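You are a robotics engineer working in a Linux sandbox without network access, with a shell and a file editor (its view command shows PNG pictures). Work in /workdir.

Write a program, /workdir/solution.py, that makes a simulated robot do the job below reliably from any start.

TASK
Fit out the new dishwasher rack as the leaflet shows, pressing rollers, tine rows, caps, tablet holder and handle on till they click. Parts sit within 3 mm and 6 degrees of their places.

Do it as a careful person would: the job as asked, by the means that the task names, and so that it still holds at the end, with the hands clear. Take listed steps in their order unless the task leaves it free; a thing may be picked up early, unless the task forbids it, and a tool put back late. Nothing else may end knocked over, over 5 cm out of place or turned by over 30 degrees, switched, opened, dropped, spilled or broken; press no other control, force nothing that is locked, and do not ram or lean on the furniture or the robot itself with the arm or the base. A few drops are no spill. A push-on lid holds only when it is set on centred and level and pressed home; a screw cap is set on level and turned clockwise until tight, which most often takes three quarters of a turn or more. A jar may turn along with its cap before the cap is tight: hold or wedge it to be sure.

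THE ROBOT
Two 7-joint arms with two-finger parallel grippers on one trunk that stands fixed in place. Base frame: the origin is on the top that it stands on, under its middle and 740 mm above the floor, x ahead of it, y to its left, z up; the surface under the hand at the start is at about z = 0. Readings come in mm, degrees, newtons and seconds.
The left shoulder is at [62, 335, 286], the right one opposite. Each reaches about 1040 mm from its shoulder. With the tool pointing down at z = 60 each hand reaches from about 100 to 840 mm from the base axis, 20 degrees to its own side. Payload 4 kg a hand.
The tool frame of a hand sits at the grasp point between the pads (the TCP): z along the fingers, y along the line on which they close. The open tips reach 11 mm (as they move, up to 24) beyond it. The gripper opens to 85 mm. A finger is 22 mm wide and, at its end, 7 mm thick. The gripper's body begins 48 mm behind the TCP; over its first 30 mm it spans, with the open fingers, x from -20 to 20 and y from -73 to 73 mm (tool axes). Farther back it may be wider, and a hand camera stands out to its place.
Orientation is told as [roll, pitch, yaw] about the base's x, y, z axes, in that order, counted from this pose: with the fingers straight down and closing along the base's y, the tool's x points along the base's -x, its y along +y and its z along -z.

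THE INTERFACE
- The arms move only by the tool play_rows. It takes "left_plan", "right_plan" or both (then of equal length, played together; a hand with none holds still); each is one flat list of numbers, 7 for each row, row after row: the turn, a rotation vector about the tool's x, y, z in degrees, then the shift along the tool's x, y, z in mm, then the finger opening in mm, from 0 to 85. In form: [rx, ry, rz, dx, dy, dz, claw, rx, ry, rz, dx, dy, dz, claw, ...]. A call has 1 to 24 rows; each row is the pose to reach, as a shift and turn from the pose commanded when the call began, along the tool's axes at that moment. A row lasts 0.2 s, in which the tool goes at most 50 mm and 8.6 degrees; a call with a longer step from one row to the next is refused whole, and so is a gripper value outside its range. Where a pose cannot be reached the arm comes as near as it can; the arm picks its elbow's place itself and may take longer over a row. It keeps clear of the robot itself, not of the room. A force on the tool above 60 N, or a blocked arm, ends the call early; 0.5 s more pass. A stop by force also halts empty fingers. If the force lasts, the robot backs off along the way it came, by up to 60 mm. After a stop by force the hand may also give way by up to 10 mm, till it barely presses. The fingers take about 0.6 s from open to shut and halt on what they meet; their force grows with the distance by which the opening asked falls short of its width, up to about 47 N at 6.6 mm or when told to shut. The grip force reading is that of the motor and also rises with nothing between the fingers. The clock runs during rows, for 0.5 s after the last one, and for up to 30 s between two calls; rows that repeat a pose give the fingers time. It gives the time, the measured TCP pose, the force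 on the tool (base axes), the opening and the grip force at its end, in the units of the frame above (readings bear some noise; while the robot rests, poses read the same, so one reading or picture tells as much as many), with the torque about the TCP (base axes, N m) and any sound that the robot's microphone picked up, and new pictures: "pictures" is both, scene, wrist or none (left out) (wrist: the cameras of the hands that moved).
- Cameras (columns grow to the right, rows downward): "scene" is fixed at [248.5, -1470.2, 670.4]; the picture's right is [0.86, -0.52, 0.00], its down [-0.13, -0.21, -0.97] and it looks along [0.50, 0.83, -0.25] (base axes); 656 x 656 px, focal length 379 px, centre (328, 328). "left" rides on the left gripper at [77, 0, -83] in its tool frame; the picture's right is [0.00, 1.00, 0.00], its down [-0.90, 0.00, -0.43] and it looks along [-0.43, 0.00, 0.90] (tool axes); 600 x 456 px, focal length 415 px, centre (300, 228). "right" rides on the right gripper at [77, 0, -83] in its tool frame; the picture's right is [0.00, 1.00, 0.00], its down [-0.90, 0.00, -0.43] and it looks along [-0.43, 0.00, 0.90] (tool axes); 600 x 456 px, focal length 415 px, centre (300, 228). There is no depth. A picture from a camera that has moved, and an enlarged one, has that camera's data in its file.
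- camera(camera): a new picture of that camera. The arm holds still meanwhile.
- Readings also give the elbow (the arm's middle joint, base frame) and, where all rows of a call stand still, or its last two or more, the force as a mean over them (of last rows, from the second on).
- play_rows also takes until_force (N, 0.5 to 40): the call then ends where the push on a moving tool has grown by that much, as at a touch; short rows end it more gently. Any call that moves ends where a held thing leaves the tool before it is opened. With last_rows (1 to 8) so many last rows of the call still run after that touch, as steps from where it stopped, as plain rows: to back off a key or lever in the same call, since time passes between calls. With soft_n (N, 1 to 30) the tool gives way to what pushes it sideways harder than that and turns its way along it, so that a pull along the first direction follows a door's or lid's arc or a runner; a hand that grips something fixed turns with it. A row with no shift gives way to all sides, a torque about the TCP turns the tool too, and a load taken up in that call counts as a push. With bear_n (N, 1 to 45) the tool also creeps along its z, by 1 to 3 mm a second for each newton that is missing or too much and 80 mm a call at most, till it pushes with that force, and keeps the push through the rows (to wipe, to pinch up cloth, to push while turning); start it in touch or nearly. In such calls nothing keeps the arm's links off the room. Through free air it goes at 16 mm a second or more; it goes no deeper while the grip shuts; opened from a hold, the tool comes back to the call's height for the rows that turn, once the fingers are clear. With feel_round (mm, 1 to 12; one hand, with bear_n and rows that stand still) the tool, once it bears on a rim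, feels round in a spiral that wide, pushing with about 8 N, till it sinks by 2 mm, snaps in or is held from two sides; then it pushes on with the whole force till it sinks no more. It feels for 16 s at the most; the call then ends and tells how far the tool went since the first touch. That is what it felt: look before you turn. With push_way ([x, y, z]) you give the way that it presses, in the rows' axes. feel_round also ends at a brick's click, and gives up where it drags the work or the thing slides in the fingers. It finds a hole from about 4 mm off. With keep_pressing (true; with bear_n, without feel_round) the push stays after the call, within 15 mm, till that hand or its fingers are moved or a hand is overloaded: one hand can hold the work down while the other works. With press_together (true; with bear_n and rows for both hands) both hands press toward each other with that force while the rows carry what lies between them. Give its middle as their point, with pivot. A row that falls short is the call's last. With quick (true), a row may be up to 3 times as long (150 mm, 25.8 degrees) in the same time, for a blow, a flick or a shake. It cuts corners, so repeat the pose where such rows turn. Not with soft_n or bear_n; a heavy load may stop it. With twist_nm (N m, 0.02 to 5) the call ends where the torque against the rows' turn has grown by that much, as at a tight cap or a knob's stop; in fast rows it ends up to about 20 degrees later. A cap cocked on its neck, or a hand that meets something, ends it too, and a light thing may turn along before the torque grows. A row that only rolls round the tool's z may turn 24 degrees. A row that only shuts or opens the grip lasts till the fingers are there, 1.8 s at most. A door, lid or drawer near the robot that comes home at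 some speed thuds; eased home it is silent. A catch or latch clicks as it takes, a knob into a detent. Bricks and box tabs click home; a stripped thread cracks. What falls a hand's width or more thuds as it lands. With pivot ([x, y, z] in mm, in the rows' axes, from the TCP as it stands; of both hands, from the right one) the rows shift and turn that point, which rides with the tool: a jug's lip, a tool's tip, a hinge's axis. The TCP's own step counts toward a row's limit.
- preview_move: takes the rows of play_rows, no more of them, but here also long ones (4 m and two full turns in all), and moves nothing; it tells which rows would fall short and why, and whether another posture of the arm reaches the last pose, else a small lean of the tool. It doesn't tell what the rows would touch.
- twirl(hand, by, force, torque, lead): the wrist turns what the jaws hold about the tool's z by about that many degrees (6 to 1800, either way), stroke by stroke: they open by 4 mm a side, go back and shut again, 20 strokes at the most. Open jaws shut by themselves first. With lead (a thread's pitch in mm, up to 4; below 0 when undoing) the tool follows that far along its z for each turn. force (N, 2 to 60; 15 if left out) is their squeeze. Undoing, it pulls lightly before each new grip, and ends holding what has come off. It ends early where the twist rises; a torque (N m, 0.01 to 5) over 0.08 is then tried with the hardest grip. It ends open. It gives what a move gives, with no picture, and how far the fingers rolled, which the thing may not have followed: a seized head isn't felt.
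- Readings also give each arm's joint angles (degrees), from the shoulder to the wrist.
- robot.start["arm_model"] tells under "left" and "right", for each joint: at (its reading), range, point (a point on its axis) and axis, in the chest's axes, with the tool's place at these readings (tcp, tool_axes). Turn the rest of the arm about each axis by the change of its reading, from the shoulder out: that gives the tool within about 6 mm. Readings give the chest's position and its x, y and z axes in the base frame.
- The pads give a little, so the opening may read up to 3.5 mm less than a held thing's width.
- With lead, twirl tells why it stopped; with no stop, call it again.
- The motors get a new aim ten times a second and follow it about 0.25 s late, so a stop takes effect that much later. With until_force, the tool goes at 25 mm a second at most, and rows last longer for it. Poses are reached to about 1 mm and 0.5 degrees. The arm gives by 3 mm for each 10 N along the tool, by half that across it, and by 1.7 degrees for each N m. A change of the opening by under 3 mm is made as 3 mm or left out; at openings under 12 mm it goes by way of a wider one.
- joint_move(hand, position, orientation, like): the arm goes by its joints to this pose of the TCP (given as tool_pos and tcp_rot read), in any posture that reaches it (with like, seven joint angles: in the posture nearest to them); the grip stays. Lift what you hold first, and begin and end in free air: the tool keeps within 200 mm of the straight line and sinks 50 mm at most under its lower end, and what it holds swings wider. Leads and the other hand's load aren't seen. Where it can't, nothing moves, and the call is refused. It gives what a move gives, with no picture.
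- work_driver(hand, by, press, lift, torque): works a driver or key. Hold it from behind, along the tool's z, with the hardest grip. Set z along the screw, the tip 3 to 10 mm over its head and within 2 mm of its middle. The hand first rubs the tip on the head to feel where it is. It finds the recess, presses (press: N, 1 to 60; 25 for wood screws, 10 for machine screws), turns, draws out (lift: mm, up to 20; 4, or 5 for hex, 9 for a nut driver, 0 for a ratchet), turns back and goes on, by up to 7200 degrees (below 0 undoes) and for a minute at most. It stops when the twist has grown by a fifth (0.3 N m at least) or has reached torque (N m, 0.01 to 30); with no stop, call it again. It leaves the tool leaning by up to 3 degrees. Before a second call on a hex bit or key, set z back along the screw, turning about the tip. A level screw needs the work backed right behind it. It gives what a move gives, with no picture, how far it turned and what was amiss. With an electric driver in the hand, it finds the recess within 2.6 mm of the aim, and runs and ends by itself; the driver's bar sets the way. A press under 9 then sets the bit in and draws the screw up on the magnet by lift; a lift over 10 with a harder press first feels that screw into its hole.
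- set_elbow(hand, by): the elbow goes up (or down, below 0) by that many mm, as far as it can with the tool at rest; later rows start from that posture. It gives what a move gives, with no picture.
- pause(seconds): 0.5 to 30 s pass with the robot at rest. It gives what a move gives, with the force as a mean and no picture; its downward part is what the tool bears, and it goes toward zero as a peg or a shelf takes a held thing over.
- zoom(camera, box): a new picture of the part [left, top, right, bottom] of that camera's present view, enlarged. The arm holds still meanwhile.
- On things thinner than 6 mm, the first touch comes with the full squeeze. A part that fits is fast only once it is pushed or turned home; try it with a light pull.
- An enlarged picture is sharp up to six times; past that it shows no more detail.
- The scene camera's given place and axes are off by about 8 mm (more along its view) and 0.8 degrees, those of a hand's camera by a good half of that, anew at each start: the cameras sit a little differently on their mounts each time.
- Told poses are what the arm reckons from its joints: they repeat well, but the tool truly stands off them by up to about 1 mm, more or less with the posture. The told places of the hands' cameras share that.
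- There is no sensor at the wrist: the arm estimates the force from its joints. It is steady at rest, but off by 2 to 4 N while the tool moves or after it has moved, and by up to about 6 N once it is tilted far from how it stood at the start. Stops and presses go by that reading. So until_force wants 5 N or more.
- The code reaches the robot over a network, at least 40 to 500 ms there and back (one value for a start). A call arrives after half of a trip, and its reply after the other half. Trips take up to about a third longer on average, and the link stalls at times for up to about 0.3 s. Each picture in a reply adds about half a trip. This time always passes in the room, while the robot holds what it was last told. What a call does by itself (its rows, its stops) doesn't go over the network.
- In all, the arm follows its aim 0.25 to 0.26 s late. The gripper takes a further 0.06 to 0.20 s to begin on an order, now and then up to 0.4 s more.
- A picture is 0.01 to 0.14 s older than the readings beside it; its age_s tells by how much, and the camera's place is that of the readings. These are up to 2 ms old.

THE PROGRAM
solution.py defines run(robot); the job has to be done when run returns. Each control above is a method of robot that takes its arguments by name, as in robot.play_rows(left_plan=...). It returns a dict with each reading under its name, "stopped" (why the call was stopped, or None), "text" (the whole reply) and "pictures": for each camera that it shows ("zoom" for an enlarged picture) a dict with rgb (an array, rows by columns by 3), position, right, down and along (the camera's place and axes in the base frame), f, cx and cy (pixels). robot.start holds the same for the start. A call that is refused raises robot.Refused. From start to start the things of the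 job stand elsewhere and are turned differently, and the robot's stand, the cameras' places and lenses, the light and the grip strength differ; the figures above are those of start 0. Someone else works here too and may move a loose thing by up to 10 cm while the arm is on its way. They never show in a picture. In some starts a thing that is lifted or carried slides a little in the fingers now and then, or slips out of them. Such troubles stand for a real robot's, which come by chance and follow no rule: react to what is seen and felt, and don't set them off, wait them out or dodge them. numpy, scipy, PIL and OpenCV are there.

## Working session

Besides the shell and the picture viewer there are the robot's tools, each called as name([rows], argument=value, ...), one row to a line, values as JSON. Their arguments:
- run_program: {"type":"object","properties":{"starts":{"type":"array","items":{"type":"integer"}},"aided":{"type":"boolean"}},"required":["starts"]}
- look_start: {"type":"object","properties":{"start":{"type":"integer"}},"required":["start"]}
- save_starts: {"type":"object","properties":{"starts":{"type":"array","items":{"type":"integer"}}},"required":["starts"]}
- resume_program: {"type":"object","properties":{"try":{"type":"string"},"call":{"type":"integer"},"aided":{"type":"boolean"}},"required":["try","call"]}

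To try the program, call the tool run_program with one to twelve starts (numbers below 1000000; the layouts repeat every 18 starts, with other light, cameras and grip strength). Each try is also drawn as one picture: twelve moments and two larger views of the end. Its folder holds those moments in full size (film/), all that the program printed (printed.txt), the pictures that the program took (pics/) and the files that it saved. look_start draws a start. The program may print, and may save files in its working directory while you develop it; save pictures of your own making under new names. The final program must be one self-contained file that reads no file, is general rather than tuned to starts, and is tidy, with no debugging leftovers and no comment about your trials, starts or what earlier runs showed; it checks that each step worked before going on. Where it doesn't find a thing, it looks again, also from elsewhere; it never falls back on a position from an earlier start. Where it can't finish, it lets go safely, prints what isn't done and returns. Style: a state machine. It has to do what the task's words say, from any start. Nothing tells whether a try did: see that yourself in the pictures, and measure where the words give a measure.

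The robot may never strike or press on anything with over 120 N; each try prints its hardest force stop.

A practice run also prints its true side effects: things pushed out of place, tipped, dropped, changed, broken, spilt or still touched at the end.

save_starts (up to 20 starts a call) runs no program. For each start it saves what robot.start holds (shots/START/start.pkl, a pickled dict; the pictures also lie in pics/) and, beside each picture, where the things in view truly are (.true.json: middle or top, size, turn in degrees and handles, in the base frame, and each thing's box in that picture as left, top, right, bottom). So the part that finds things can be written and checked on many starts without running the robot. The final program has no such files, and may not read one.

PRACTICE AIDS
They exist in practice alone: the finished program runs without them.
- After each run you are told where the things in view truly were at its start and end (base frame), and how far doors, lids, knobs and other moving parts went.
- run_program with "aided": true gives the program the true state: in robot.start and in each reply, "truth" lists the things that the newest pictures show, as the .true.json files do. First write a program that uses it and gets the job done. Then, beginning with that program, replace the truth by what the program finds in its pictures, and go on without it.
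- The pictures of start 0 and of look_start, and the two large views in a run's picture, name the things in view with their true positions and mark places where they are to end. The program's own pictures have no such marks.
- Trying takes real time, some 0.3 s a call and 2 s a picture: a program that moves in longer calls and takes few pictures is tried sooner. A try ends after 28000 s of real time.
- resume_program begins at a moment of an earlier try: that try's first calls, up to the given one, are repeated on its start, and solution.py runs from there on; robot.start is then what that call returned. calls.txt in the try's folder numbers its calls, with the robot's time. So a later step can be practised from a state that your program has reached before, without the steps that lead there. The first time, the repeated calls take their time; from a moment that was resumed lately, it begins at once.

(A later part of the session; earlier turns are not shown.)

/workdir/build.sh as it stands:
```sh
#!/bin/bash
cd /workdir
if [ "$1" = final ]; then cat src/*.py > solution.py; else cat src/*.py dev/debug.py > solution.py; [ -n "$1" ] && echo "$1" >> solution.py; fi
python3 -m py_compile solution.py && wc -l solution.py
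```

```bash
cd /workdir && cat src/70_hand.py; cat dev/debug.py
```

```text
# ---------------------------------------------------------------- moving about and looking

CLEARANCE, HEADROOM = 20.0, 102.0
LONGEST_LEG = np.array([45, 45, 45, 45, 50, 45, 100])
GRIPPED = np.array([0.8, 0.4, 0.8, 0.7, 2, 1.5])
SLID = np.array([4, 0.5, 4, 3, 12, 6])


class Stuck(Exception):
    """The job cannot go on."""


class Slipped(Exception):
    """The part has left the fingers."""


class Blocked(Exception):
    """The hand or the arm has met something on its way."""


class Hand(Arm):
    """The left arm with its camera. It keeps clear of what the scene knows, and may hold a part."""

    def __init__(self, robot):
        self.scene, self.held, self.aims = None, None, []
        super().__init__(robot, "left")
        self.camera = Camera(inverse(self.tool) @ picture_pose(robot.start["pictures"]["left"]))

    def read(self, reply):
        super().read(reply)
        if self.held and self.width < self.gap + 1.0:
            raise Slipped

    def picture(self):
        return View(self.robot.camera(camera="left")["pictures"]["left"], self.camera, self.width, self.held)

    def has_slid(self, view, hold):
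        """Measures how the part sits in the fingers, and tells whether that has changed.

        Gloss and shade can hide some of a part, and much of a cap, so its colour where none should be counts most.
        """
        held, before, others = self.held, self.held.anchor, self.scene.near(self.tool[:3, 3], 0)
        if view.shows(held, others) < 0.4 * view.shows(held, ()):
            held.support = FAINT
            return False

        def tried(where, spread, reaches):
            held.expect(where, spread)
            fit([view], [held], others, reaches)
            return merit(held, [view], others), copy.copy(held)

        steady, starts = tried(before, GRIPPED, (1.5, 0.6))[1], [before]
        if steady.support < FAINT:
            pivot, down = apply(before, hold.middle), -self.tool[2, :3] * [1, 0, 1]
            starts += [pose(pivot + sunk * down, turn(Y, angle)) @ pose(-pivot) @ before
                       for sunk in (-7, 0, 7, 14) for angle in range(-96, 97, 16)]
        moved = max((tried(where, SLID, (6, 3, 1.2, 0.6)) for where in starts), key=lambda found: found[0])[1]
        own, foreign = view.spill(moved, steady)
        gain = 1.0 if foreign > 1.5 * own + 15 else 0.1 if own > 10 else 1.0 if held.kind is CAP else 0.18
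        slid = moved.support > max(steady.support + gain, FAINT) and moved.support * moved.seen > 0.9 * steady.support * steady.seen
        best = moved if slid else steady
        held.support, held.pose, held.anchor = best.support, best.pose, best.pose if slid else before
        return slid

    def lack(self, tools, least=0.0):
        """How much higher the hand and its load have to be, at each pose, to clear what is known and a least height."""
        points = [PALM_POINTS[::2], finger_corners(round(self.width))]
        if self.held:
            points.append(apply(self.held.pose, self.held.shape.corners[:, ::2]).reshape(-1, 3))
        points = placed(tools, np.vstack(points).astype(np.float32))
        room = bench_terrain(self.scene.bodies(), CLEARANCE).above(points) if self.scene else points[..., 2] - LEAFLET_SIZE[1]
        return np.maximum(np.maximum(CLEARANCE - room, least - points[..., 2]).max(1), 0)

    def above(self, tool, least=0.0):
        """The pose straight above a pose, by at least so much, at which the hand is clear of things."""
        return within_reach(shifted(tool, max(least, self.lack(tool[None])[0]) * Z))

    def travel(self, target):
        """Goes by its joints to above a pose, higher than any part can stand, and gently down from there."""
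        end = postures(target[None])[0][0]
        legs = 1 + int((np.abs(end - self.joints) / LONGEST_LEG).max())
        joints = np.linspace(self.joints, end, 12 * legs + 1)
        tools = np.array([self.tool, *map(tool_at, joints[1:-1]), target])
        lack, ticks = self.lack(tools, HEADROOM), np.arange(len(tools))
        lifts = lack + maximum_filter1d(lack - np.interp(ticks, ticks[::12], lack[::12]), 25)
        way = [within_reach(shifted(tool, lift * Z)) for tool, lift in zip(tools[::12], lifts[::12])]
        if lifts[0] > 3 and not self.move(way[0]) and self.stopped:
            raise Blocked
        stops = self.vault(end, 2 * legs) if self.joints[5] * end[5] < 0 else zip(way[1:-1], joints[12::12])
        if not all(self.swing(tool, like) for tool, like in [*stops, (way[-1], end)]):
            raise Blocked
        if apart(self.tool, target)[0] > 3 and not self.creep(target):
            raise Blocked

    def vault(self, end, legs):
        """The stops on a way on which the wrist bends over to its other side; the arm leans back to keep the hand clear."""
        joints = np.linspace(self.joints, end, 4 * legs + 1)[:, None] - np.arange(0, 48, 3)[:, None] * np.eye(7)[1]
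        tools = np.apply_along_axis(tool_at, 2, joints)
        lack = self.lack(tools.reshape(-1, 4, 4), HEADROOM).reshape(tools.shape[:2])
        leans = maximum_filter1d(lack.argmin(1), 9)
        return [(tools[k, leans[k]], joints[k, leans[k]]) for k in range(4, 4 * legs, 4)]

    def creep(self, *targets, step=5.0, force=TOUCH):
        """Moves slowly, and stops at a touch; tells whether it got through untouched."""
        return self.move(*targets, step=step, until_force=force)

    def look(self, spot, toward, distance, down=None, part=None):
        """A picture of a spot from about this direction and distance; down is where its lower edge should lie.

        A viewpoint that was not reached stays among the aims, and is avoided from then on.
        """
        ways = [unit(toward)] + [turn(Z, a) @ turn(Y, tilt) @ -Z for tilt in range(10, 60, 12) for a in range(0, 360, 30)]
        eyes, costs = [], []
        for way in ways:
            cost = angle_between(way, toward)
            if part:
                things = [(b.shape, b.pose) for b in self.scene.near(spot, 0) if b is not part]
                cost += 100 * hidden_from(spot - distance * way, part.skin()[::7], things).mean()
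            for roll in range(0, 360, 15):
                axes = frame_along(way) @ turn(Z, roll)
                for farther in (0, 40, 90):
                    eyes.append(pose(spot - (distance + farther) * way, axes))
                    costs.append(cost + 0.25 * farther + (0 if down is None else 0.4 * angle_between(axes[:, 1], down)))
        tools = np.array(eyes) @ inverse(self.camera.mount)
        joints, ease = postures(tools, self.scene.tall if self.scene else ())
        costs = np.array(costs) + 0.06 * np.abs(joints - self.joints).max(1) + 0.5 * np.maximum(15 - ease, 0) + 1000 * (ease < 3)
        costs += sum(60 * (np.abs(tools - aim)[:, :3] < [0.4, 0.4, 0.4, 60]).all((1, 2)) for aim in self.aims)
        order = np.argsort(costs)[:800]
        lack = self.lack(tools[order])
        best = (costs[order] + 5 * lack + 0.12 * self.lack(tools[order], HEADROOM)).argmin()
        self.aims.append(tools[order[best]])
        self.travel(shifted(self.aims[-1], lack[best] * Z))
        self.aims.pop()
        return self.picture()


# ======== debug
import pickle, time, traceback, sys
np.set_printoptions(precision=1,suppress=True,linewidth=200)
DEG=np.array([1,1,1,57.3,57.3,57.3])
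LOG=open('log.txt','w')
def log(*a): print(*a,file=LOG,flush=True)
_print=print
def print(*a,**k):
    _print(*a,**k)
    if 'file' not in k: _print('>>>',*a,file=LOG,flush=True)
class Spy:
    def __init__(s,r): s.r=r; s.n=0; s.truth=None; s.start=r.start; s.Refused=r.Refused; s.t=0
    def __getattr__(s,k):
        f=getattr(s.r,k)
        def g(**kw):
            try: rep=f(**kw)
            except s.Refused as e: log('    REFUSED',k,e,{a:np.array(b) for a,b in kw.items() if a in('position','orientation','like')},getattr(s,'j',0)); raise
            s.n+=1; s.t=rep.get('t',s.t)
            if rep.get('truth'): s.truth=rep['truth']
            if k!='camera' and 'left_tool_pos' in rep:
                ex={a:b for a,b in rep.items() if (' ' in a and 'joint' not in a and 'chest' not in a and 'so far' not in a and 'mean f' not in a and 'stopped in' not in a and 'allow' not in a) or a in('heard','stopped') and b}
                log('    #%d %s %s n=%d p%s F%s w%.1f/%.0f %s'%(s.n,k[:4],({a:b for a,b in kw.items() if 'plan' not in a} or '') if k!='joint_move' else '',len(kw.get('left_plan',()))//7,np.array(rep['left_tool_pos']),np.array(rep['left_wrist_force']),rep['left_finger_gap'],rep['left_grip_force'],ex or ''))
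                j=np.array(rep['left_joint angles']); s.j=j
                if k=='joint_move' and np.abs(j-kw['like']).max()>40: log('      UNLIKE',j,np.array(kw['like']))
                if JOB and JOB[0].scene:
                    el=np.array(rep['left_elbow']); d=JOB[0].scene.tall[-1].distance(SHOULDER+np.linspace(.1,1,20)[:,None]*(el-SHOULDER)).min()
                    if d<62 or abs(j[2])>45 and j[1]>45: log('      LINK %.0f j%s'%(d,j))
            elif k=='camera': log('    #%d camera'%s.n)
            return rep
        return g
def nm(b): return getattr(b.kind,'name',b.kind)
_fit=fit
def fit(views,bodies,others=(),reaches=(3.0,1.2,0.6),calibrate=False):
    _fit(views,bodies,others,reaches,calibrate)
    caller=sys._getframe(1).f_code.co_name
    if caller=='refit': caller=sys._getframe(2).f_code.co_name
    if caller=='tried' and bodies[0].in_hand: caller='held'
    if caller=='tried' and bodies[0].kind=='rack': caller='follow'
    if caller=='follow' and reaches==(10,4) or caller=='held' and sys._getframe(2).f_code.co_name!='has_slid': return
    if caller in('fitted',) or (caller=='tried' and sys._getframe(3).f_code.co_name!='inspect' and sys._getframe(4).f_code.co_name!='inspect' and sys._getframe(5).f_code.co_name!='inspect'): return
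    for b in bodies:
        if caller=='update' and b.support>.7: continue
        ex=''
        if caller=='tried': ex='z%s hol %s'%(b.pose[:3,2],np.array([(1 if m[3] else -1)*h*100 for v in views for m in b.shape.marks for h in [v.unevenness(b,m,[])] if h is not None]))
        log('      fit %s %s sup %.2f n%d d%s at%s %s'%(caller,nm(b),b.support,b.seen,difference(b.pose,b.anchor)*DEG,b.middle(),ex))
def desc(kind,p):
    if not p: return 'NONE'
    a,b=p.start@p.grip,p.end@p.grip
    f=lambda t:'%d%s/%d'%(angle_between(t[:3,2],-Z),'u' if t[2,0]>0 else 'd',abs(np.degrees(np.arcsin(t[2,1]))))
    return '%s%.1f h%d %s>%s g%d,%d part-in-tool %s pick %s place %s'%('S' if p.is_seating else 'r%d:'%kind.nearest_rest(p.end)[0],p.cost,kind.holds.index(p.hold),f(a),f(b),p.start_gap,p.end_gap,apply(inverse(p.grip),p.hold.middle),a[:3,3],b[:3,3])
_picture=Hand.picture
def picture(self):
    v=_picture(self); v.n=self.robot.n; v.gap=self.width; SEEN.append(v); return v
Hand.picture=picture
SEEN=[]; JOB=[]
def lite(b): return None if b is None else (nm(b),b.pose,b.in_hand)
def run(robot):
    robot=Spy(robot); job=Job(robot); JOB.append(job); state=job.park; t0=time.process_time(); R=[]
    if ONLY: job.open_seats=[s for s in job.open_seats if s[0] in ONLY]
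    try:
        while state:
            name=state.__name__; log('== %s  #%d t=%.0f cpu=%.0f'%(name,robot.n,robot.t,time.process_time()-t0))
            held=job.hand.held
            state=job.advance(state)
            if name=="prepare" and state==job.grasp: log("   plan",desc(job.kind,job.plan))
            if (name=='judge' or name=='press_on' and state==job.release) and job.hand.held: log('   off goal',name[0],difference(job.hand.tool,job.goal())*DEG,job.hand.heard)
            if name=='survey' and job.scene: log('   cam',difference(job.hand.camera.mount,job.hand.camera.told)*DEG,job.hand.camera.lens,[(nm(b)[-4:],round(b.support,2)) for b in job.scene.bodies() ])
            if name in('inspect','verify','count') and robot.truth and job.part:
                T=robot.truth['things'] if isinstance(robot.truth,dict) else robot.truth
                t=min(T,key=lambda t:norm(job.part.middle()-t['centre'])); log('   truth',t['name'],job.part.middle()-t['centre'],t['tilt'],'mine %.0f'%angle_between(job.part.pose[:3,2],Z),t['foot_top_z'])
            if job.scene:
                c=job.hand.camera
                R.append(dict(state=name,n=robot.n,views=[(v.n,v.gap,v.tool) for v in SEEN],cam=(c.told,c.mount,c.lens,c.cast),loose=[lite(b) for b in job.scene.loose],fitted=[lite(b) for b in job.scene.fitted],big=[lite(b) for b in [job.scene.rack,*job.scene.trays,*job.scene.tall]],held=lite(job.hand.held or held),part=lite(job.part),seats=len(job.open_seats)))
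                pickle.dump(R,open('rec.pkl','wb'))
            del SEEN[:]
            if STOP and len(job.open_seats)<=STOP or robot.n>MAXN: break
    except Exception:
        log(traceback.format_exc()); _print(traceback.format_exc()[-700:])
STOP=0; ONLY=None; MAXN=1e9
TWIST=0
_release=Job.release; TW=[]
def release(self):
    if TWIST and self.kind is DIVIDER and len(TW)<2:
        TW.append(1); h=self.hand; p=(h.tool@h.held.pose)[:3,3]
        h.move(pose(p,turn(Z,TWIST*(-1)**len(TW)))@pose(-p)@h.tool,step=5.0)
        nxt=_release(self); return nxt if len(TW)==1 else self.count
    return _release(self)
Job.release=release
TRACK=0
_ease=Job.ease_in
def ease_in(self):
    if not TRACK: return _ease(self)
    h=self.hand; _move=h.move; r0=self.scene.rack.pose.copy()
    def move(*a,**k):
        ok=_move(*a,**k); v=h.picture(); S=self.scene
        r=Body('rack',RACK,ease_in.last,NUDGED); _fit([v],[r],[*S.tall,*S.loose,*S.fitted],(4,1.5,.6)); ease_in.last=r.pose
        b=copy.copy(h.held); b.expect(b.pose,GRIPPED); v.foreground[1]=b; _fit([v],[b],S.near(h.tool[:3,3],0),(2,.6))
        rel=inverse(r.pose@self.open_seats[0][1] if not self.kind.host else r.pose@self.host.seat@self.open_seats[0][1])@h.tool@b.pose
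        log('   track rack',(difference(inverse(r0)@r.pose,np.eye(4))*DEG)[[0,1,5]],'part in seat',rel[:3,3],rel[2,:2]*57.3,'slip',difference(b.pose,h.held.pose)*DEG,'tool err',(r0[:3,:3].T@(h.tool@h.held.pose-a[-1]@h.held.pose)[:3,3]))
        return ok
    ease_in.last=r0; h.move=move
    try: return _ease(self)
    finally: del h.move
Job.ease_in=ease_in
_has_slid=Hand.has_slid
def has_slid(self,view,hold):
    before=self.held.anchor; r=_has_slid(self,view,hold); T=self.robot.truth
    if T:
        T=T['things'] if isinstance(T,dict) else T; m=self.held.shape.middle
        a,b=apply(self.tool@before,m),apply(self.tool@self.held.pose,m); t=min(T,key=lambda t:norm(b-t['centre']))
        if r or 2.5<norm(b-t['centre'])<15 and t['name']!='tine row': log('   SLID' if r else '   MISSED',t['name'],'before',a-t['centre'],'after',b-t['centre'],'tilt',t['tilt'],'mine %.0f'%angle_between((self.tool@self.held.pose)[:3,2],Z))
    return r
Hand.has_slid=has_slid
_spill=View.spill
def spill(self,b,o):
    r=_spill(self,b,o)
    if b.support>o.support+.1: log('   SPILL',nm(b),'own %.0f foreign %.0f'%r,'sup %.2f>%.2f n %d>%d'%(o.support,b.support,o.seen,b.seen),difference(b.pose,o.pose)*DEG)
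    return r
View.spill=spill
_vault=Hand.vault
def vault(self,end,legs):
    r=_vault(self,end,legs); J=np.linspace(self.joints,end,legs+1)[1:-1]
    log('    VAULT',self.joints,end,'leans',np.array([a[1]-b[1][1] for a,b in zip(J,r)]),'j2',np.array([b[1][1] for b in r]),'lack',self.lack(np.array([t for t,_ in r]),HEADROOM).max()); return r
Hand.vault=vault
```

```bash
cd /workdir && cat src/80_job.py
```

```text
# ---------------------------------------------------------------- the job

PARKED = pose((380, -620, 300), turn(Z, -90) @ POINTING_DOWN)
STEADY = np.array([0.7, 0.7, 0.3, 1, 1, 1.5])
SEATED = np.array([1, 1, 1.5, 2, 2, 2])
DIP = np.radians([4.6, -8.0, 0.0])
LIGHT_PRESS, MOST_PRESS = 15.0, 50.0
MOST_TAMPS, MOST_RESTS, MOST_SETBACKS = 2, 5, 20


class Job:
    """The state machine. Each state is a method that returns the next state, or None at the end."""

    def __init__(self, robot):
        self.robot, self.hand = robot, Hand(robot)
        self.open_seats, self.taken_seats = [(kind, seat) for kind in LEAFLET_ORDER for seat in kind.seats], {}
        self.scene = self.part = self.plan = self.target = None
        self.setbacks = self.searches = self.rests = self.tries = self.tamps = self.checks = 0
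        self.shunned = []

    # ------------------------------------------------------------ helpers

    @property
    def kind(self):
        return self.open_seats[0][0]

    @property
    def host(self):
        """What the next part goes on."""
        return next((part for part in self.scene.fitted if part.kind is self.kind.host), self.scene.rack)

    def seat(self):
        return self.host.pose @ self.open_seats[0][1]

    def setback(self, what, then):
        """Notes that something went wrong, and goes on to a state unless that has happened too often."""
        print(f"{self.kind.name}: {what}" if self.open_seats else what)
        self.setbacks += 1
        if self.part:
            self.part.setbacks += 1
        if self.setbacks > MOST_SETBACKS:
            raise Stuck("too many setbacks")
        return then

    def overview(self, distance=500, spacing=240, lanes=(-120,), lean=0.0):
        """Pictures that cover the bench."""
        spots = [BENCH_AXES @ (along, across, 0) for k, across in enumerate(lanes)
                 for along in np.arange(970, 200, -spacing)[::(-1) ** k]]
        return [self.hand.look(spot, lean * ACROSS - Z, distance, -ALONG) for spot in spots]

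    def close_views(self, part):
        """Pictures of a part from both its broad sides, or from both its ends if it lies, and a little from the robot's side."""
        axis = 2 if abs(part.pose[2, 2]) < 0.7 else int(part.shape.size[:2].argmin())
        way, distance = unit(part.pose[:3, axis] * [1, 1, 0]), 185 + 0.6 * part.shape.reach
        aside = 0.3 * np.cross(Z, way)
        aside *= np.sign(aside @ (part.middle() - SHOULDER))
        return way, [self.hand.look(part.middle(), side * 0.75 * way + aside - Z, distance, part=part) for side in (-1, 1)]

    def look_about(self, spot):
        """Brings the scene up to date round a spot."""
        self.scene.update([self.hand.look(spot * [1, 1, 0], side * 0.25 * ALONG - Z, 360) for side in (-1, 1)])

    def adopt(self, plan):
        self.plan, self.target = plan, inverse(self.host.pose) @ plan.end

    def goal(self, height=0.0):
        """The tool's pose that puts the held part so high above its next place."""
        where = self.host.pose @ self.target if self.plan.is_seating else self.plan.end
        return shifted(where @ inverse(self.hand.held.pose), height * Z)

    def height(self):
        return self.hand.tool[2, 3] - self.goal()[2, 3]

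    def withdraw(self, gap):
        """Opens the fingers and takes them up and away."""
        hand = self.hand
        hand.held = None
        hand.grip(gap)
        clear = shifted(hand.tool, ENTRY * way_out(hand.tool))
        hand.move(clear, step=8.0)
        hand.move(hand.above(clear, HOVER - ENTRY), step=25.0)
        hand.grip(OPEN)

    def touch_top(self, tool, gap):
        """Brings the fingertips down on a part, which they should meet at about this pose."""
        self.hand.grip(gap)
        self.hand.travel(self.hand.above(tool, 20))
        self.hand.creep(shifted(tool, 10 * Z))
        self.hand.touch(14)

    def on_seat(self):
        """The state that comes next if the part is on its seat, and None if it is not."""
        if self.kind.crown and self.tamps < MOST_TAMPS:
            return self.tamp if self.kind.stands_on(self.part.pose, self.seat()) else None
        return self.count if self.kind.is_at(self.part.pose, self.seat()) else None

    def is_home(self, part, views):
        """Fits a part to the views near its seat, and tells whether it is seen there."""
        part.expect(self.scene.rack.pose @ part.seat, SEATED)
        self.scene.refit(part, views, (3, 1.2, 0.6))
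        return part.support > GONE and part.kind.is_at(part.pose, part.anchor)

    # ------------------------------------------------------------ states: finding things

    def park(self):
        """Takes the right arm out of the way."""
        Arm(self.robot, "right").move(shifted(PARKED, (70, 290, 0)), PARKED)
        return self.survey

    def survey(self):
        """Finds the large things, measures the camera's mount on the rack, and finds the parts."""
        hand, views = self.hand, self.overview(lean=0.1 * (self.setbacks % 3))
        hand.camera.balance(views)
        rack = find_rack(views)
        leaflet = find_leaflet(views, rack)
        if leaflet.support < GONE:
            return self.setback("the leaflet was not made out", self.survey)
        hand.scene = Scene(rack, [], leaflet)
        spot = rack.pose[:3, 3] + 20 * Z
        closer = [hand.look(spot, toward - Z, distance, down) for toward, distance, down in (
            (0.5 * ALONG, 380, -ACROSS), (0.5 * ACROSS, 380, ACROSS), (-0.45 * ALONG, 380, -ALONG), (0.3 * ACROSS, 260, -ACROSS))]
        rack.expect(standing(rack.pose), STANDING)
        fit(views + closer, [rack], (), (18, 10, 5, 2.5, 1.2, 0.6), calibrate=True)
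        leaflet = find_leaflet(views, rack)
        if rack.support < SURE or leaflet.support < FAINT:
            hand.scene, hand.camera.mount, hand.camera.lens = None, hand.camera.told, 1.0
            return self.setback("the rack or the leaflet was not made out", self.survey)
        rack.is_sure = True
        self.scene = hand.scene = Scene(rack, find_trays(views), leaflet)
        self.scene.update(views)
        return self.choose

    def choose(self):
        """Picks the loose part to deal with next."""
        if not self.open_seats:
            return self.check
        parts = [part for part in self.scene.loose if part.kind is self.kind]
        if not parts:
            return self.search
        self.part = min(parts, key=lambda part: (
            part.setbacks // 2, not part.is_sure, not self.scene.is_in_the_way(part),
            part.kind.nearest_rest(part.pose)[0], norm(part.middle() - SHOULDER)))
        return self.inspect

    def search(self):
        """Looks over the whole bench again, each time from elsewhere."""
        ways = [(500, 240, (-120,), 0.0), (340, 150, (-220, 0), 0.0), (400, 190, (-120, 120), 0.4), (300, 130, (-230, -60), -0.3)]
        self.part, self.searches = None, self.searches + 1
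        self.scene.update(self.overview(*ways[(self.searches - 1) % len(ways)]))
        if self.searches > 2 * len(ways):
            raise Stuck(f"no {self.kind.name} was found")
        return self.choose

    def look_round(self):
        """Looks from farther off at where the part was last."""
        self.look_about(self.part.middle())
        return self.choose

    def back_off(self):
        """Rises from whatever the hand has met, and looks at what is there."""
        hand, spot = self.hand, self.hand.tool[:3, 3]
        hand.move(hand.above(hand.tool, 30), step=10.0)
        self.setback("the way was blocked", None)
        if not self.scene:
            return self.survey
        self.look_about(spot)
        if hand.held:
            return self.replan if self.part.setbacks % 2 else self.put_aside
        self.shunned += [self.plan.grip] if self.plan else []
        return self.choose

    def find_rack_again(self):
        """Finds the rack after it has been moved."""
        scene, spot = self.scene, self.scene.rack.pose[:3, 3]
        views = [self.hand.look(spot + side * 60 * ALONG, 0.2 * ACROSS - Z, 430, side * ALONG) for side in (-1, 1)]
        scene.find_rack_again(views)
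        scene.update(views)
        return self.setback("the rack was not where it had been", self.replan if self.hand.held else self.choose)

    def inspect(self):
        """Looks closely at the part from two sides."""
        part, scene = self.part, self.scene
        way, views = self.close_views(part)
        scene.loose.remove(part)
        found = scene.identify(self.kind, [part.pose, *scene.guesses_round(part, views)], views, part.is_turned * part.pose[:3, 2])
        if found.support < (FAINT if part.is_sure else LIKELY) or scene.overlaps(found):
            scene.ruled_out += [] if part.is_sure else [part]
            return self.setback("it is not where it was seen", self.look_round) if part.is_sure else self.look_round
        part.pose, part.is_sure = found.pose, True
        scene.loose.append(part)
        scene.update(views, part)
        scene.level(part, views)
        if abs(part.pose[2, 2]) < 0.7 and abs(part.pose[:3, 2] @ way) < 0.6:
            return self.setback("it lies otherwise than it seemed", self.inspect)
        return self.prepare

    # ------------------------------------------------------------ states: moving a part

    def prepare(self):
        """Plans the part's next move."""
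        if not self.scene.rack.is_sure:
            return self.find_rack_again
        if self.on_seat():
            self.scene.loose.remove(self.part)
            self.hand.heard, self.target = "", self.open_seats[0][1]
            return self.on_seat()
        plan = plan_move(self.scene, self.part, self.seat(), self.shunned)
        if not plan:
            return self.setback("no way to take it was found", self.drag)
        self.part.pose = plan.start
        self.adopt(plan)
        return self.grasp

    def drag(self):
        """Drags a part that the fingers cannot get round to where they have more room."""
        spot, shift = plan_drag(self.scene, self.part)
        tool, has_room = plan_touch(self.scene, self.part, spot, 0, 48, self.hand.joints)
        if not has_room:
            self.part.setbacks += 1
            return self.look_round
        self.touch_top(tool, 0)
        self.hand.creep(shifted(self.hand.tool, shift - 0.7 * Z), force=12.0)
        self.part.pose = shifted(self.part.pose, (self.hand.tool - tool)[:3, 3] * [1, 1, 0])
        self.withdraw(0)
        return self.look_round

    def grasp(self):
        """Makes sure from just above that the part is still there, goes down round it and shuts the fingers."""
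        hand, part, plan = self.hand, self.part, self.plan
        tool = part.pose @ plan.grip
        hover = shifted(tool, ENTRY * way_out(tool) + (HOVER - ENTRY) * Z)
        hand.travel(hand.above(hover))
        if apart(hand.tool, hover)[0] > HOVER:
            hand.grip(plan.start_gap)
            hand.creep(hover)
        part.expect(part.pose, STEADY)
        self.scene.refit(part, [hand.picture()], (2.5, 1.2, 0.6))
        if part.support < FAINT or apart(part.pose, part.anchor)[0] > 2.5:
            part.pose = part.anchor
            return self.miss("it has moved")
        tool = part.pose @ plan.grip
        hand.grip(plan.start_gap)
        hand.creep(shifted(tool, ENTRY * way_out(tool)))
        hand.creep(tool, step=4.0)
        if apart(hand.tool, tool)[0] > 2.5:
            self.withdraw(plan.start_gap)
            return self.miss("the fingers met something")
        hand.settle(tool)
        hand.grip(plan.hold.width - (4 if self.kind is BASKET else 9))
        if not -3.0 < hand.width - plan.hold.width < 2.5:
            self.withdraw(plan.start_gap)
            return self.miss("the fingers did not close on it")
        self.scene.loose.remove(part)
        self.tries = 0
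        hand.held = Body(part.kind, part.shape, inverse(plan.grip), GRIPPED, in_hand=True)
        hand.creep(shifted(hand.tool, 15 * Z), force=15.0)
        return self.carry

    def miss(self, what):
        self.shunned.append(self.plan.grip)
        return self.setback(what, self.inspect)

    def carry(self):
        """Takes the part to above its next place."""
        hand = self.hand
        hand.travel(hand.above(self.goal(), self.kind.lead + 25))
        view = hand.picture()
        if hand.has_slid(view, self.plan.hold):
            return self.setback("it slid in the fingers", self.replan)
        if not self.plan.is_seating:
            return self.set_down
        if hand.held.support < GONE:
            return self.setback("it is not seen in the fingers", self.put_aside)
        self.scene.follow_rack([view])
        return self.align if self.scene.rack.is_sure else self.find_rack_again

    def replan(self, to_seat=True):
        """Plans anew for the part as it is held now."""
        seat = self.seat() if to_seat else None
        plan = plan_onward(self.scene, self.part, self.plan.hold, inverse(self.hand.held.pose), seat)
        if plan:
            self.adopt(plan)
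        elif self.plan.is_seating:
            self.plan.is_seating, self.plan.end = False, self.part.pose
        return self.carry

    def put_aside(self):
        self.shunned.append(self.plan.grip)
        return self.replan(to_seat=False)

    def lose(self):
        """Deals with a part that has left the fingers."""
        hand = self.hand
        self.part.pose = hand.tool @ hand.held.pose
        self.withdraw(hand.gap)
        return self.setback("it slipped out", self.look_round)

    def set_down(self):
        """Sets the part down on the bench, to be taken up anew."""
        hand = self.hand
        hand.creep(self.goal(6))
        hand.creep(self.goal(0.3 if hand.held.support > FAINT else -3), step=1.5)
        self.part.pose = hand.tool @ hand.held.pose
        self.scene.loose.append(self.part)
        self.withdraw(self.plan.end_gap)
        self.rests += 1
        if self.rests % MOST_RESTS == 0:
            return self.setback("it gets no nearer to its seat", self.search)
        return self.choose if any(map(self.scene.is_in_the_way, self.scene.loose)) and self.part.setbacks else self.inspect

    # ------------------------------------------------------------ states: fitting a part

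    def align(self):
        """Brings the part to just above its seat, and measures both in one picture."""
        hand = self.hand
        hand.creep(self.goal(self.kind.lead + 8))
        if self.height() > self.kind.lead + 14:
            raise Blocked
        view = hand.picture()
        if hand.has_slid(view, self.plan.hold):
            hand.move(hand.above(hand.tool, 20), step=10.0)
            return self.setback("it slid in the fingers", self.replan)
        self.scene.follow_rack([view], (2, 0.6))
        if self.kind.host:
            self.scene.follow_part(self.host, [view])
        hand.heard = ""
        return self.press_on if self.kind.crown else self.ease_in

    def press_on(self):
        """Lowers the part till it touches, feels for the seat if need be, and presses lightly, so that it stays put in the grip."""
        hand, lead, snug = self.hand, self.kind.lead, self.kind.snug
        hand.move(self.goal(lead + 3), step=5.0)
        hand.settle(self.goal(lead + 3))
        hand.touch(lead + 6)
        if snug < lead and self.height() > (snug if self.tries else lead - 1.2):
            hand.feel()
        hand.press(min(LIGHT_PRESS, 0.5 * hand.squeeze), self.goal(-1.5)[2, 3])
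        return self.release if CLICK in hand.heard else self.judge

    def ease_in(self):
        """Dips a corner of a part that does not click into its seat, draws it toward the walls, rights and lowers it."""
        hand, kind, axes = self.hand, self.kind, self.scene.rack.pose[:3, :3]
        upright, drawn = self.host.pose @ self.target, -(1.3 if kind.host else 0.5) - 0.3 * self.tries
        tilted = nudged(upright, np.r_[0, 0, 0, axes @ DIP])

        def tool(where, aside, height):
            lift = upright[2, 3] + kind.lead + height - apply(where, kind.shape.skin)[:, 2].min()
            return shifted(where, axes @ (aside, aside, lift)) @ inverse(hand.held.pose)

        hand.move(tool(tilted, 2.5, 4), step=8.0)
        hand.settle(tool(tilted, 2.5, 4))
        if (hand.creep(tool(tilted, 2.5, -4), step=1.5) and hand.move(tool(tilted, drawn, -4), step=1.5)
                and hand.creep(tool(upright, drawn, -4), step=3.0, force=12.0)):
            hand.move(tool(upright, 0, -4), step=3.0)
            for _ in range(2):
                if self.height() > 2:
                    hand.touch(self.height() + 3, max(1.5, kind.lead / 20))
        return self.judge

    def judge(self):
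        """Looks whether the part has gone far enough onto its seat to be let go."""
        hand, view = self.hand, self.hand.picture()
        hand.has_slid(view, self.plan.hold)
        self.scene.follow_rack([view])
        return self.release if self.kind.stands_on(hand.tool @ hand.held.pose, self.seat(), 2.2) else self.retry

    def retry(self):
        """Lifts a part that has not gone on, to try again or to take it anew; it may be the wrong way up."""
        hand, kind, self.tries = self.hand, self.kind, self.tries + 1
        is_last = self.tries == (2 if kind.crown else 3)
        if is_last and kind in (CAP, HANDLE) and self.height() > kind.lead - 2:
            hand.held.expect(kind.end_for_end(hand.held.pose), GRIPPED)
            self.part.is_turned = True
        hand.move(hand.above(hand.tool, 20), step=10.0)
        return self.setback("it did not go on its seat", self.put_aside if is_last else self.replan)

    def release(self):
        self.part.pose, self.tamps = self.host.pose @ self.target, 0
        self.withdraw(self.plan.end_gap)
        return self.count if CLICK in self.hand.heard else self.verify

    def verify(self):
        """Looks how a part that has not clicked sits on its seat."""
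        scene, part = self.scene, self.part
        views = self.close_views(part)[1]
        scene.follow_rack(views, (2, 0.6), [part])
        part.expect(part.pose, SEATED)
        scene.refit(part, views, (3, 1.2, 0.6))
        if part.support > GONE and self.on_seat():
            return self.on_seat()
        scene.loose.append(part)
        self.shunned += [self.plan.grip] if self.plan else []
        return self.setback("it is not home", self.inspect)

    def tamp(self):
        """Presses the part home from above with the fingertips."""
        hand, (height, gap), self.tamps = self.hand, self.kind.crown, self.tamps + 1
        self.part.pose = self.host.pose @ self.target
        tool = plan_touch(self.scene, self.part, apply(self.part.pose, height * Z), gap, 16, hand.joints)[0]
        self.touch_top(tool, gap)
        hand.press(MOST_PRESS, tool[2, 3] - 3)
        self.withdraw(gap)
        return self.count if CLICK in hand.heard else self.verify

    def count(self):
        """Takes the part as fitted."""
        scene, part = self.scene, self.part
        print(f"fitted a {self.kind.name}")
        if self.kind.crown:
            part.pose = self.host.pose @ self.target
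        part.seat = inverse(scene.rack.pose) @ part.pose
        scene.fitted.append(part)
        self.taken_seats[part] = self.open_seats.pop(0)
        self.setbacks = self.searches = self.rests = self.tamps = 0
        self.shunned = []
        return self.choose

    # ------------------------------------------------------------ states: ending

    def check(self):
        """Looks whether all the parts still sit on the rack."""
        scene, self.part, self.checks = self.scene, None, self.checks + 1
        views = [self.hand.look(scene.rack.pose[:3, 3] + 30 * Z, side * 0.3 * ALONG - Z, 330) for side in (-1, 1)]
        scene.follow_rack(views)
        for part in list(scene.fitted):
            if not (self.is_home(part, views) or self.is_home(part, self.close_views(part)[1])):
                print(f"a {part.kind.name} is no longer on its seat")
                scene.fitted.remove(part)
                scene.loose.append(part)
                self.open_seats.append(self.taken_seats.pop(part))
        return self.choose if self.open_seats and self.checks < 3 else self.finish

    def give_up(self):
        """Sets down what the hand holds."""
        if self.hand.held:
            self.hand.move(self.hand.above(self.hand.tool, 20), step=10.0)
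            self.put_aside()
            self.hand.travel(self.hand.above(self.goal(), 30))
            self.set_down()
        return self.finish

    def finish(self):
        """Takes the hand clear and tells what is left."""
        left = [kind.name for kind, _ in self.open_seats]
        print("not fitted: " + ", ".join(left) if left else "the rack is fitted out")
        self.hand.move(shifted(self.hand.tool, max(250 - self.hand.tool[2, 3], 0) * Z), step=25.0)

    def advance(self, state):
        """Runs a state and gives the next one, also when it breaks off."""
        try:
            return state()
        except Slipped:
            return self.finish if state == self.give_up else self.lose
        except Blocked:
            return self.finish if state == self.give_up else self.back_off
        except (Stuck, self.robot.Refused) as reason:
            print(f"stopping: {reason}")
            return {self.give_up: self.finish, self.finish: None}.get(state, self.give_up)


def run(robot):
    job = Job(robot)
    state = job.park
    while state:
        state = job.advance(state)
```

```bash
cd /workdir && ./build.sh STOP=0 && df -h /workdir | tail -1 && du -sh runs
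```

```text
2408 solution.py
/dev/vda        252G  3.2G   78G   4% /
1.6G	runs
```

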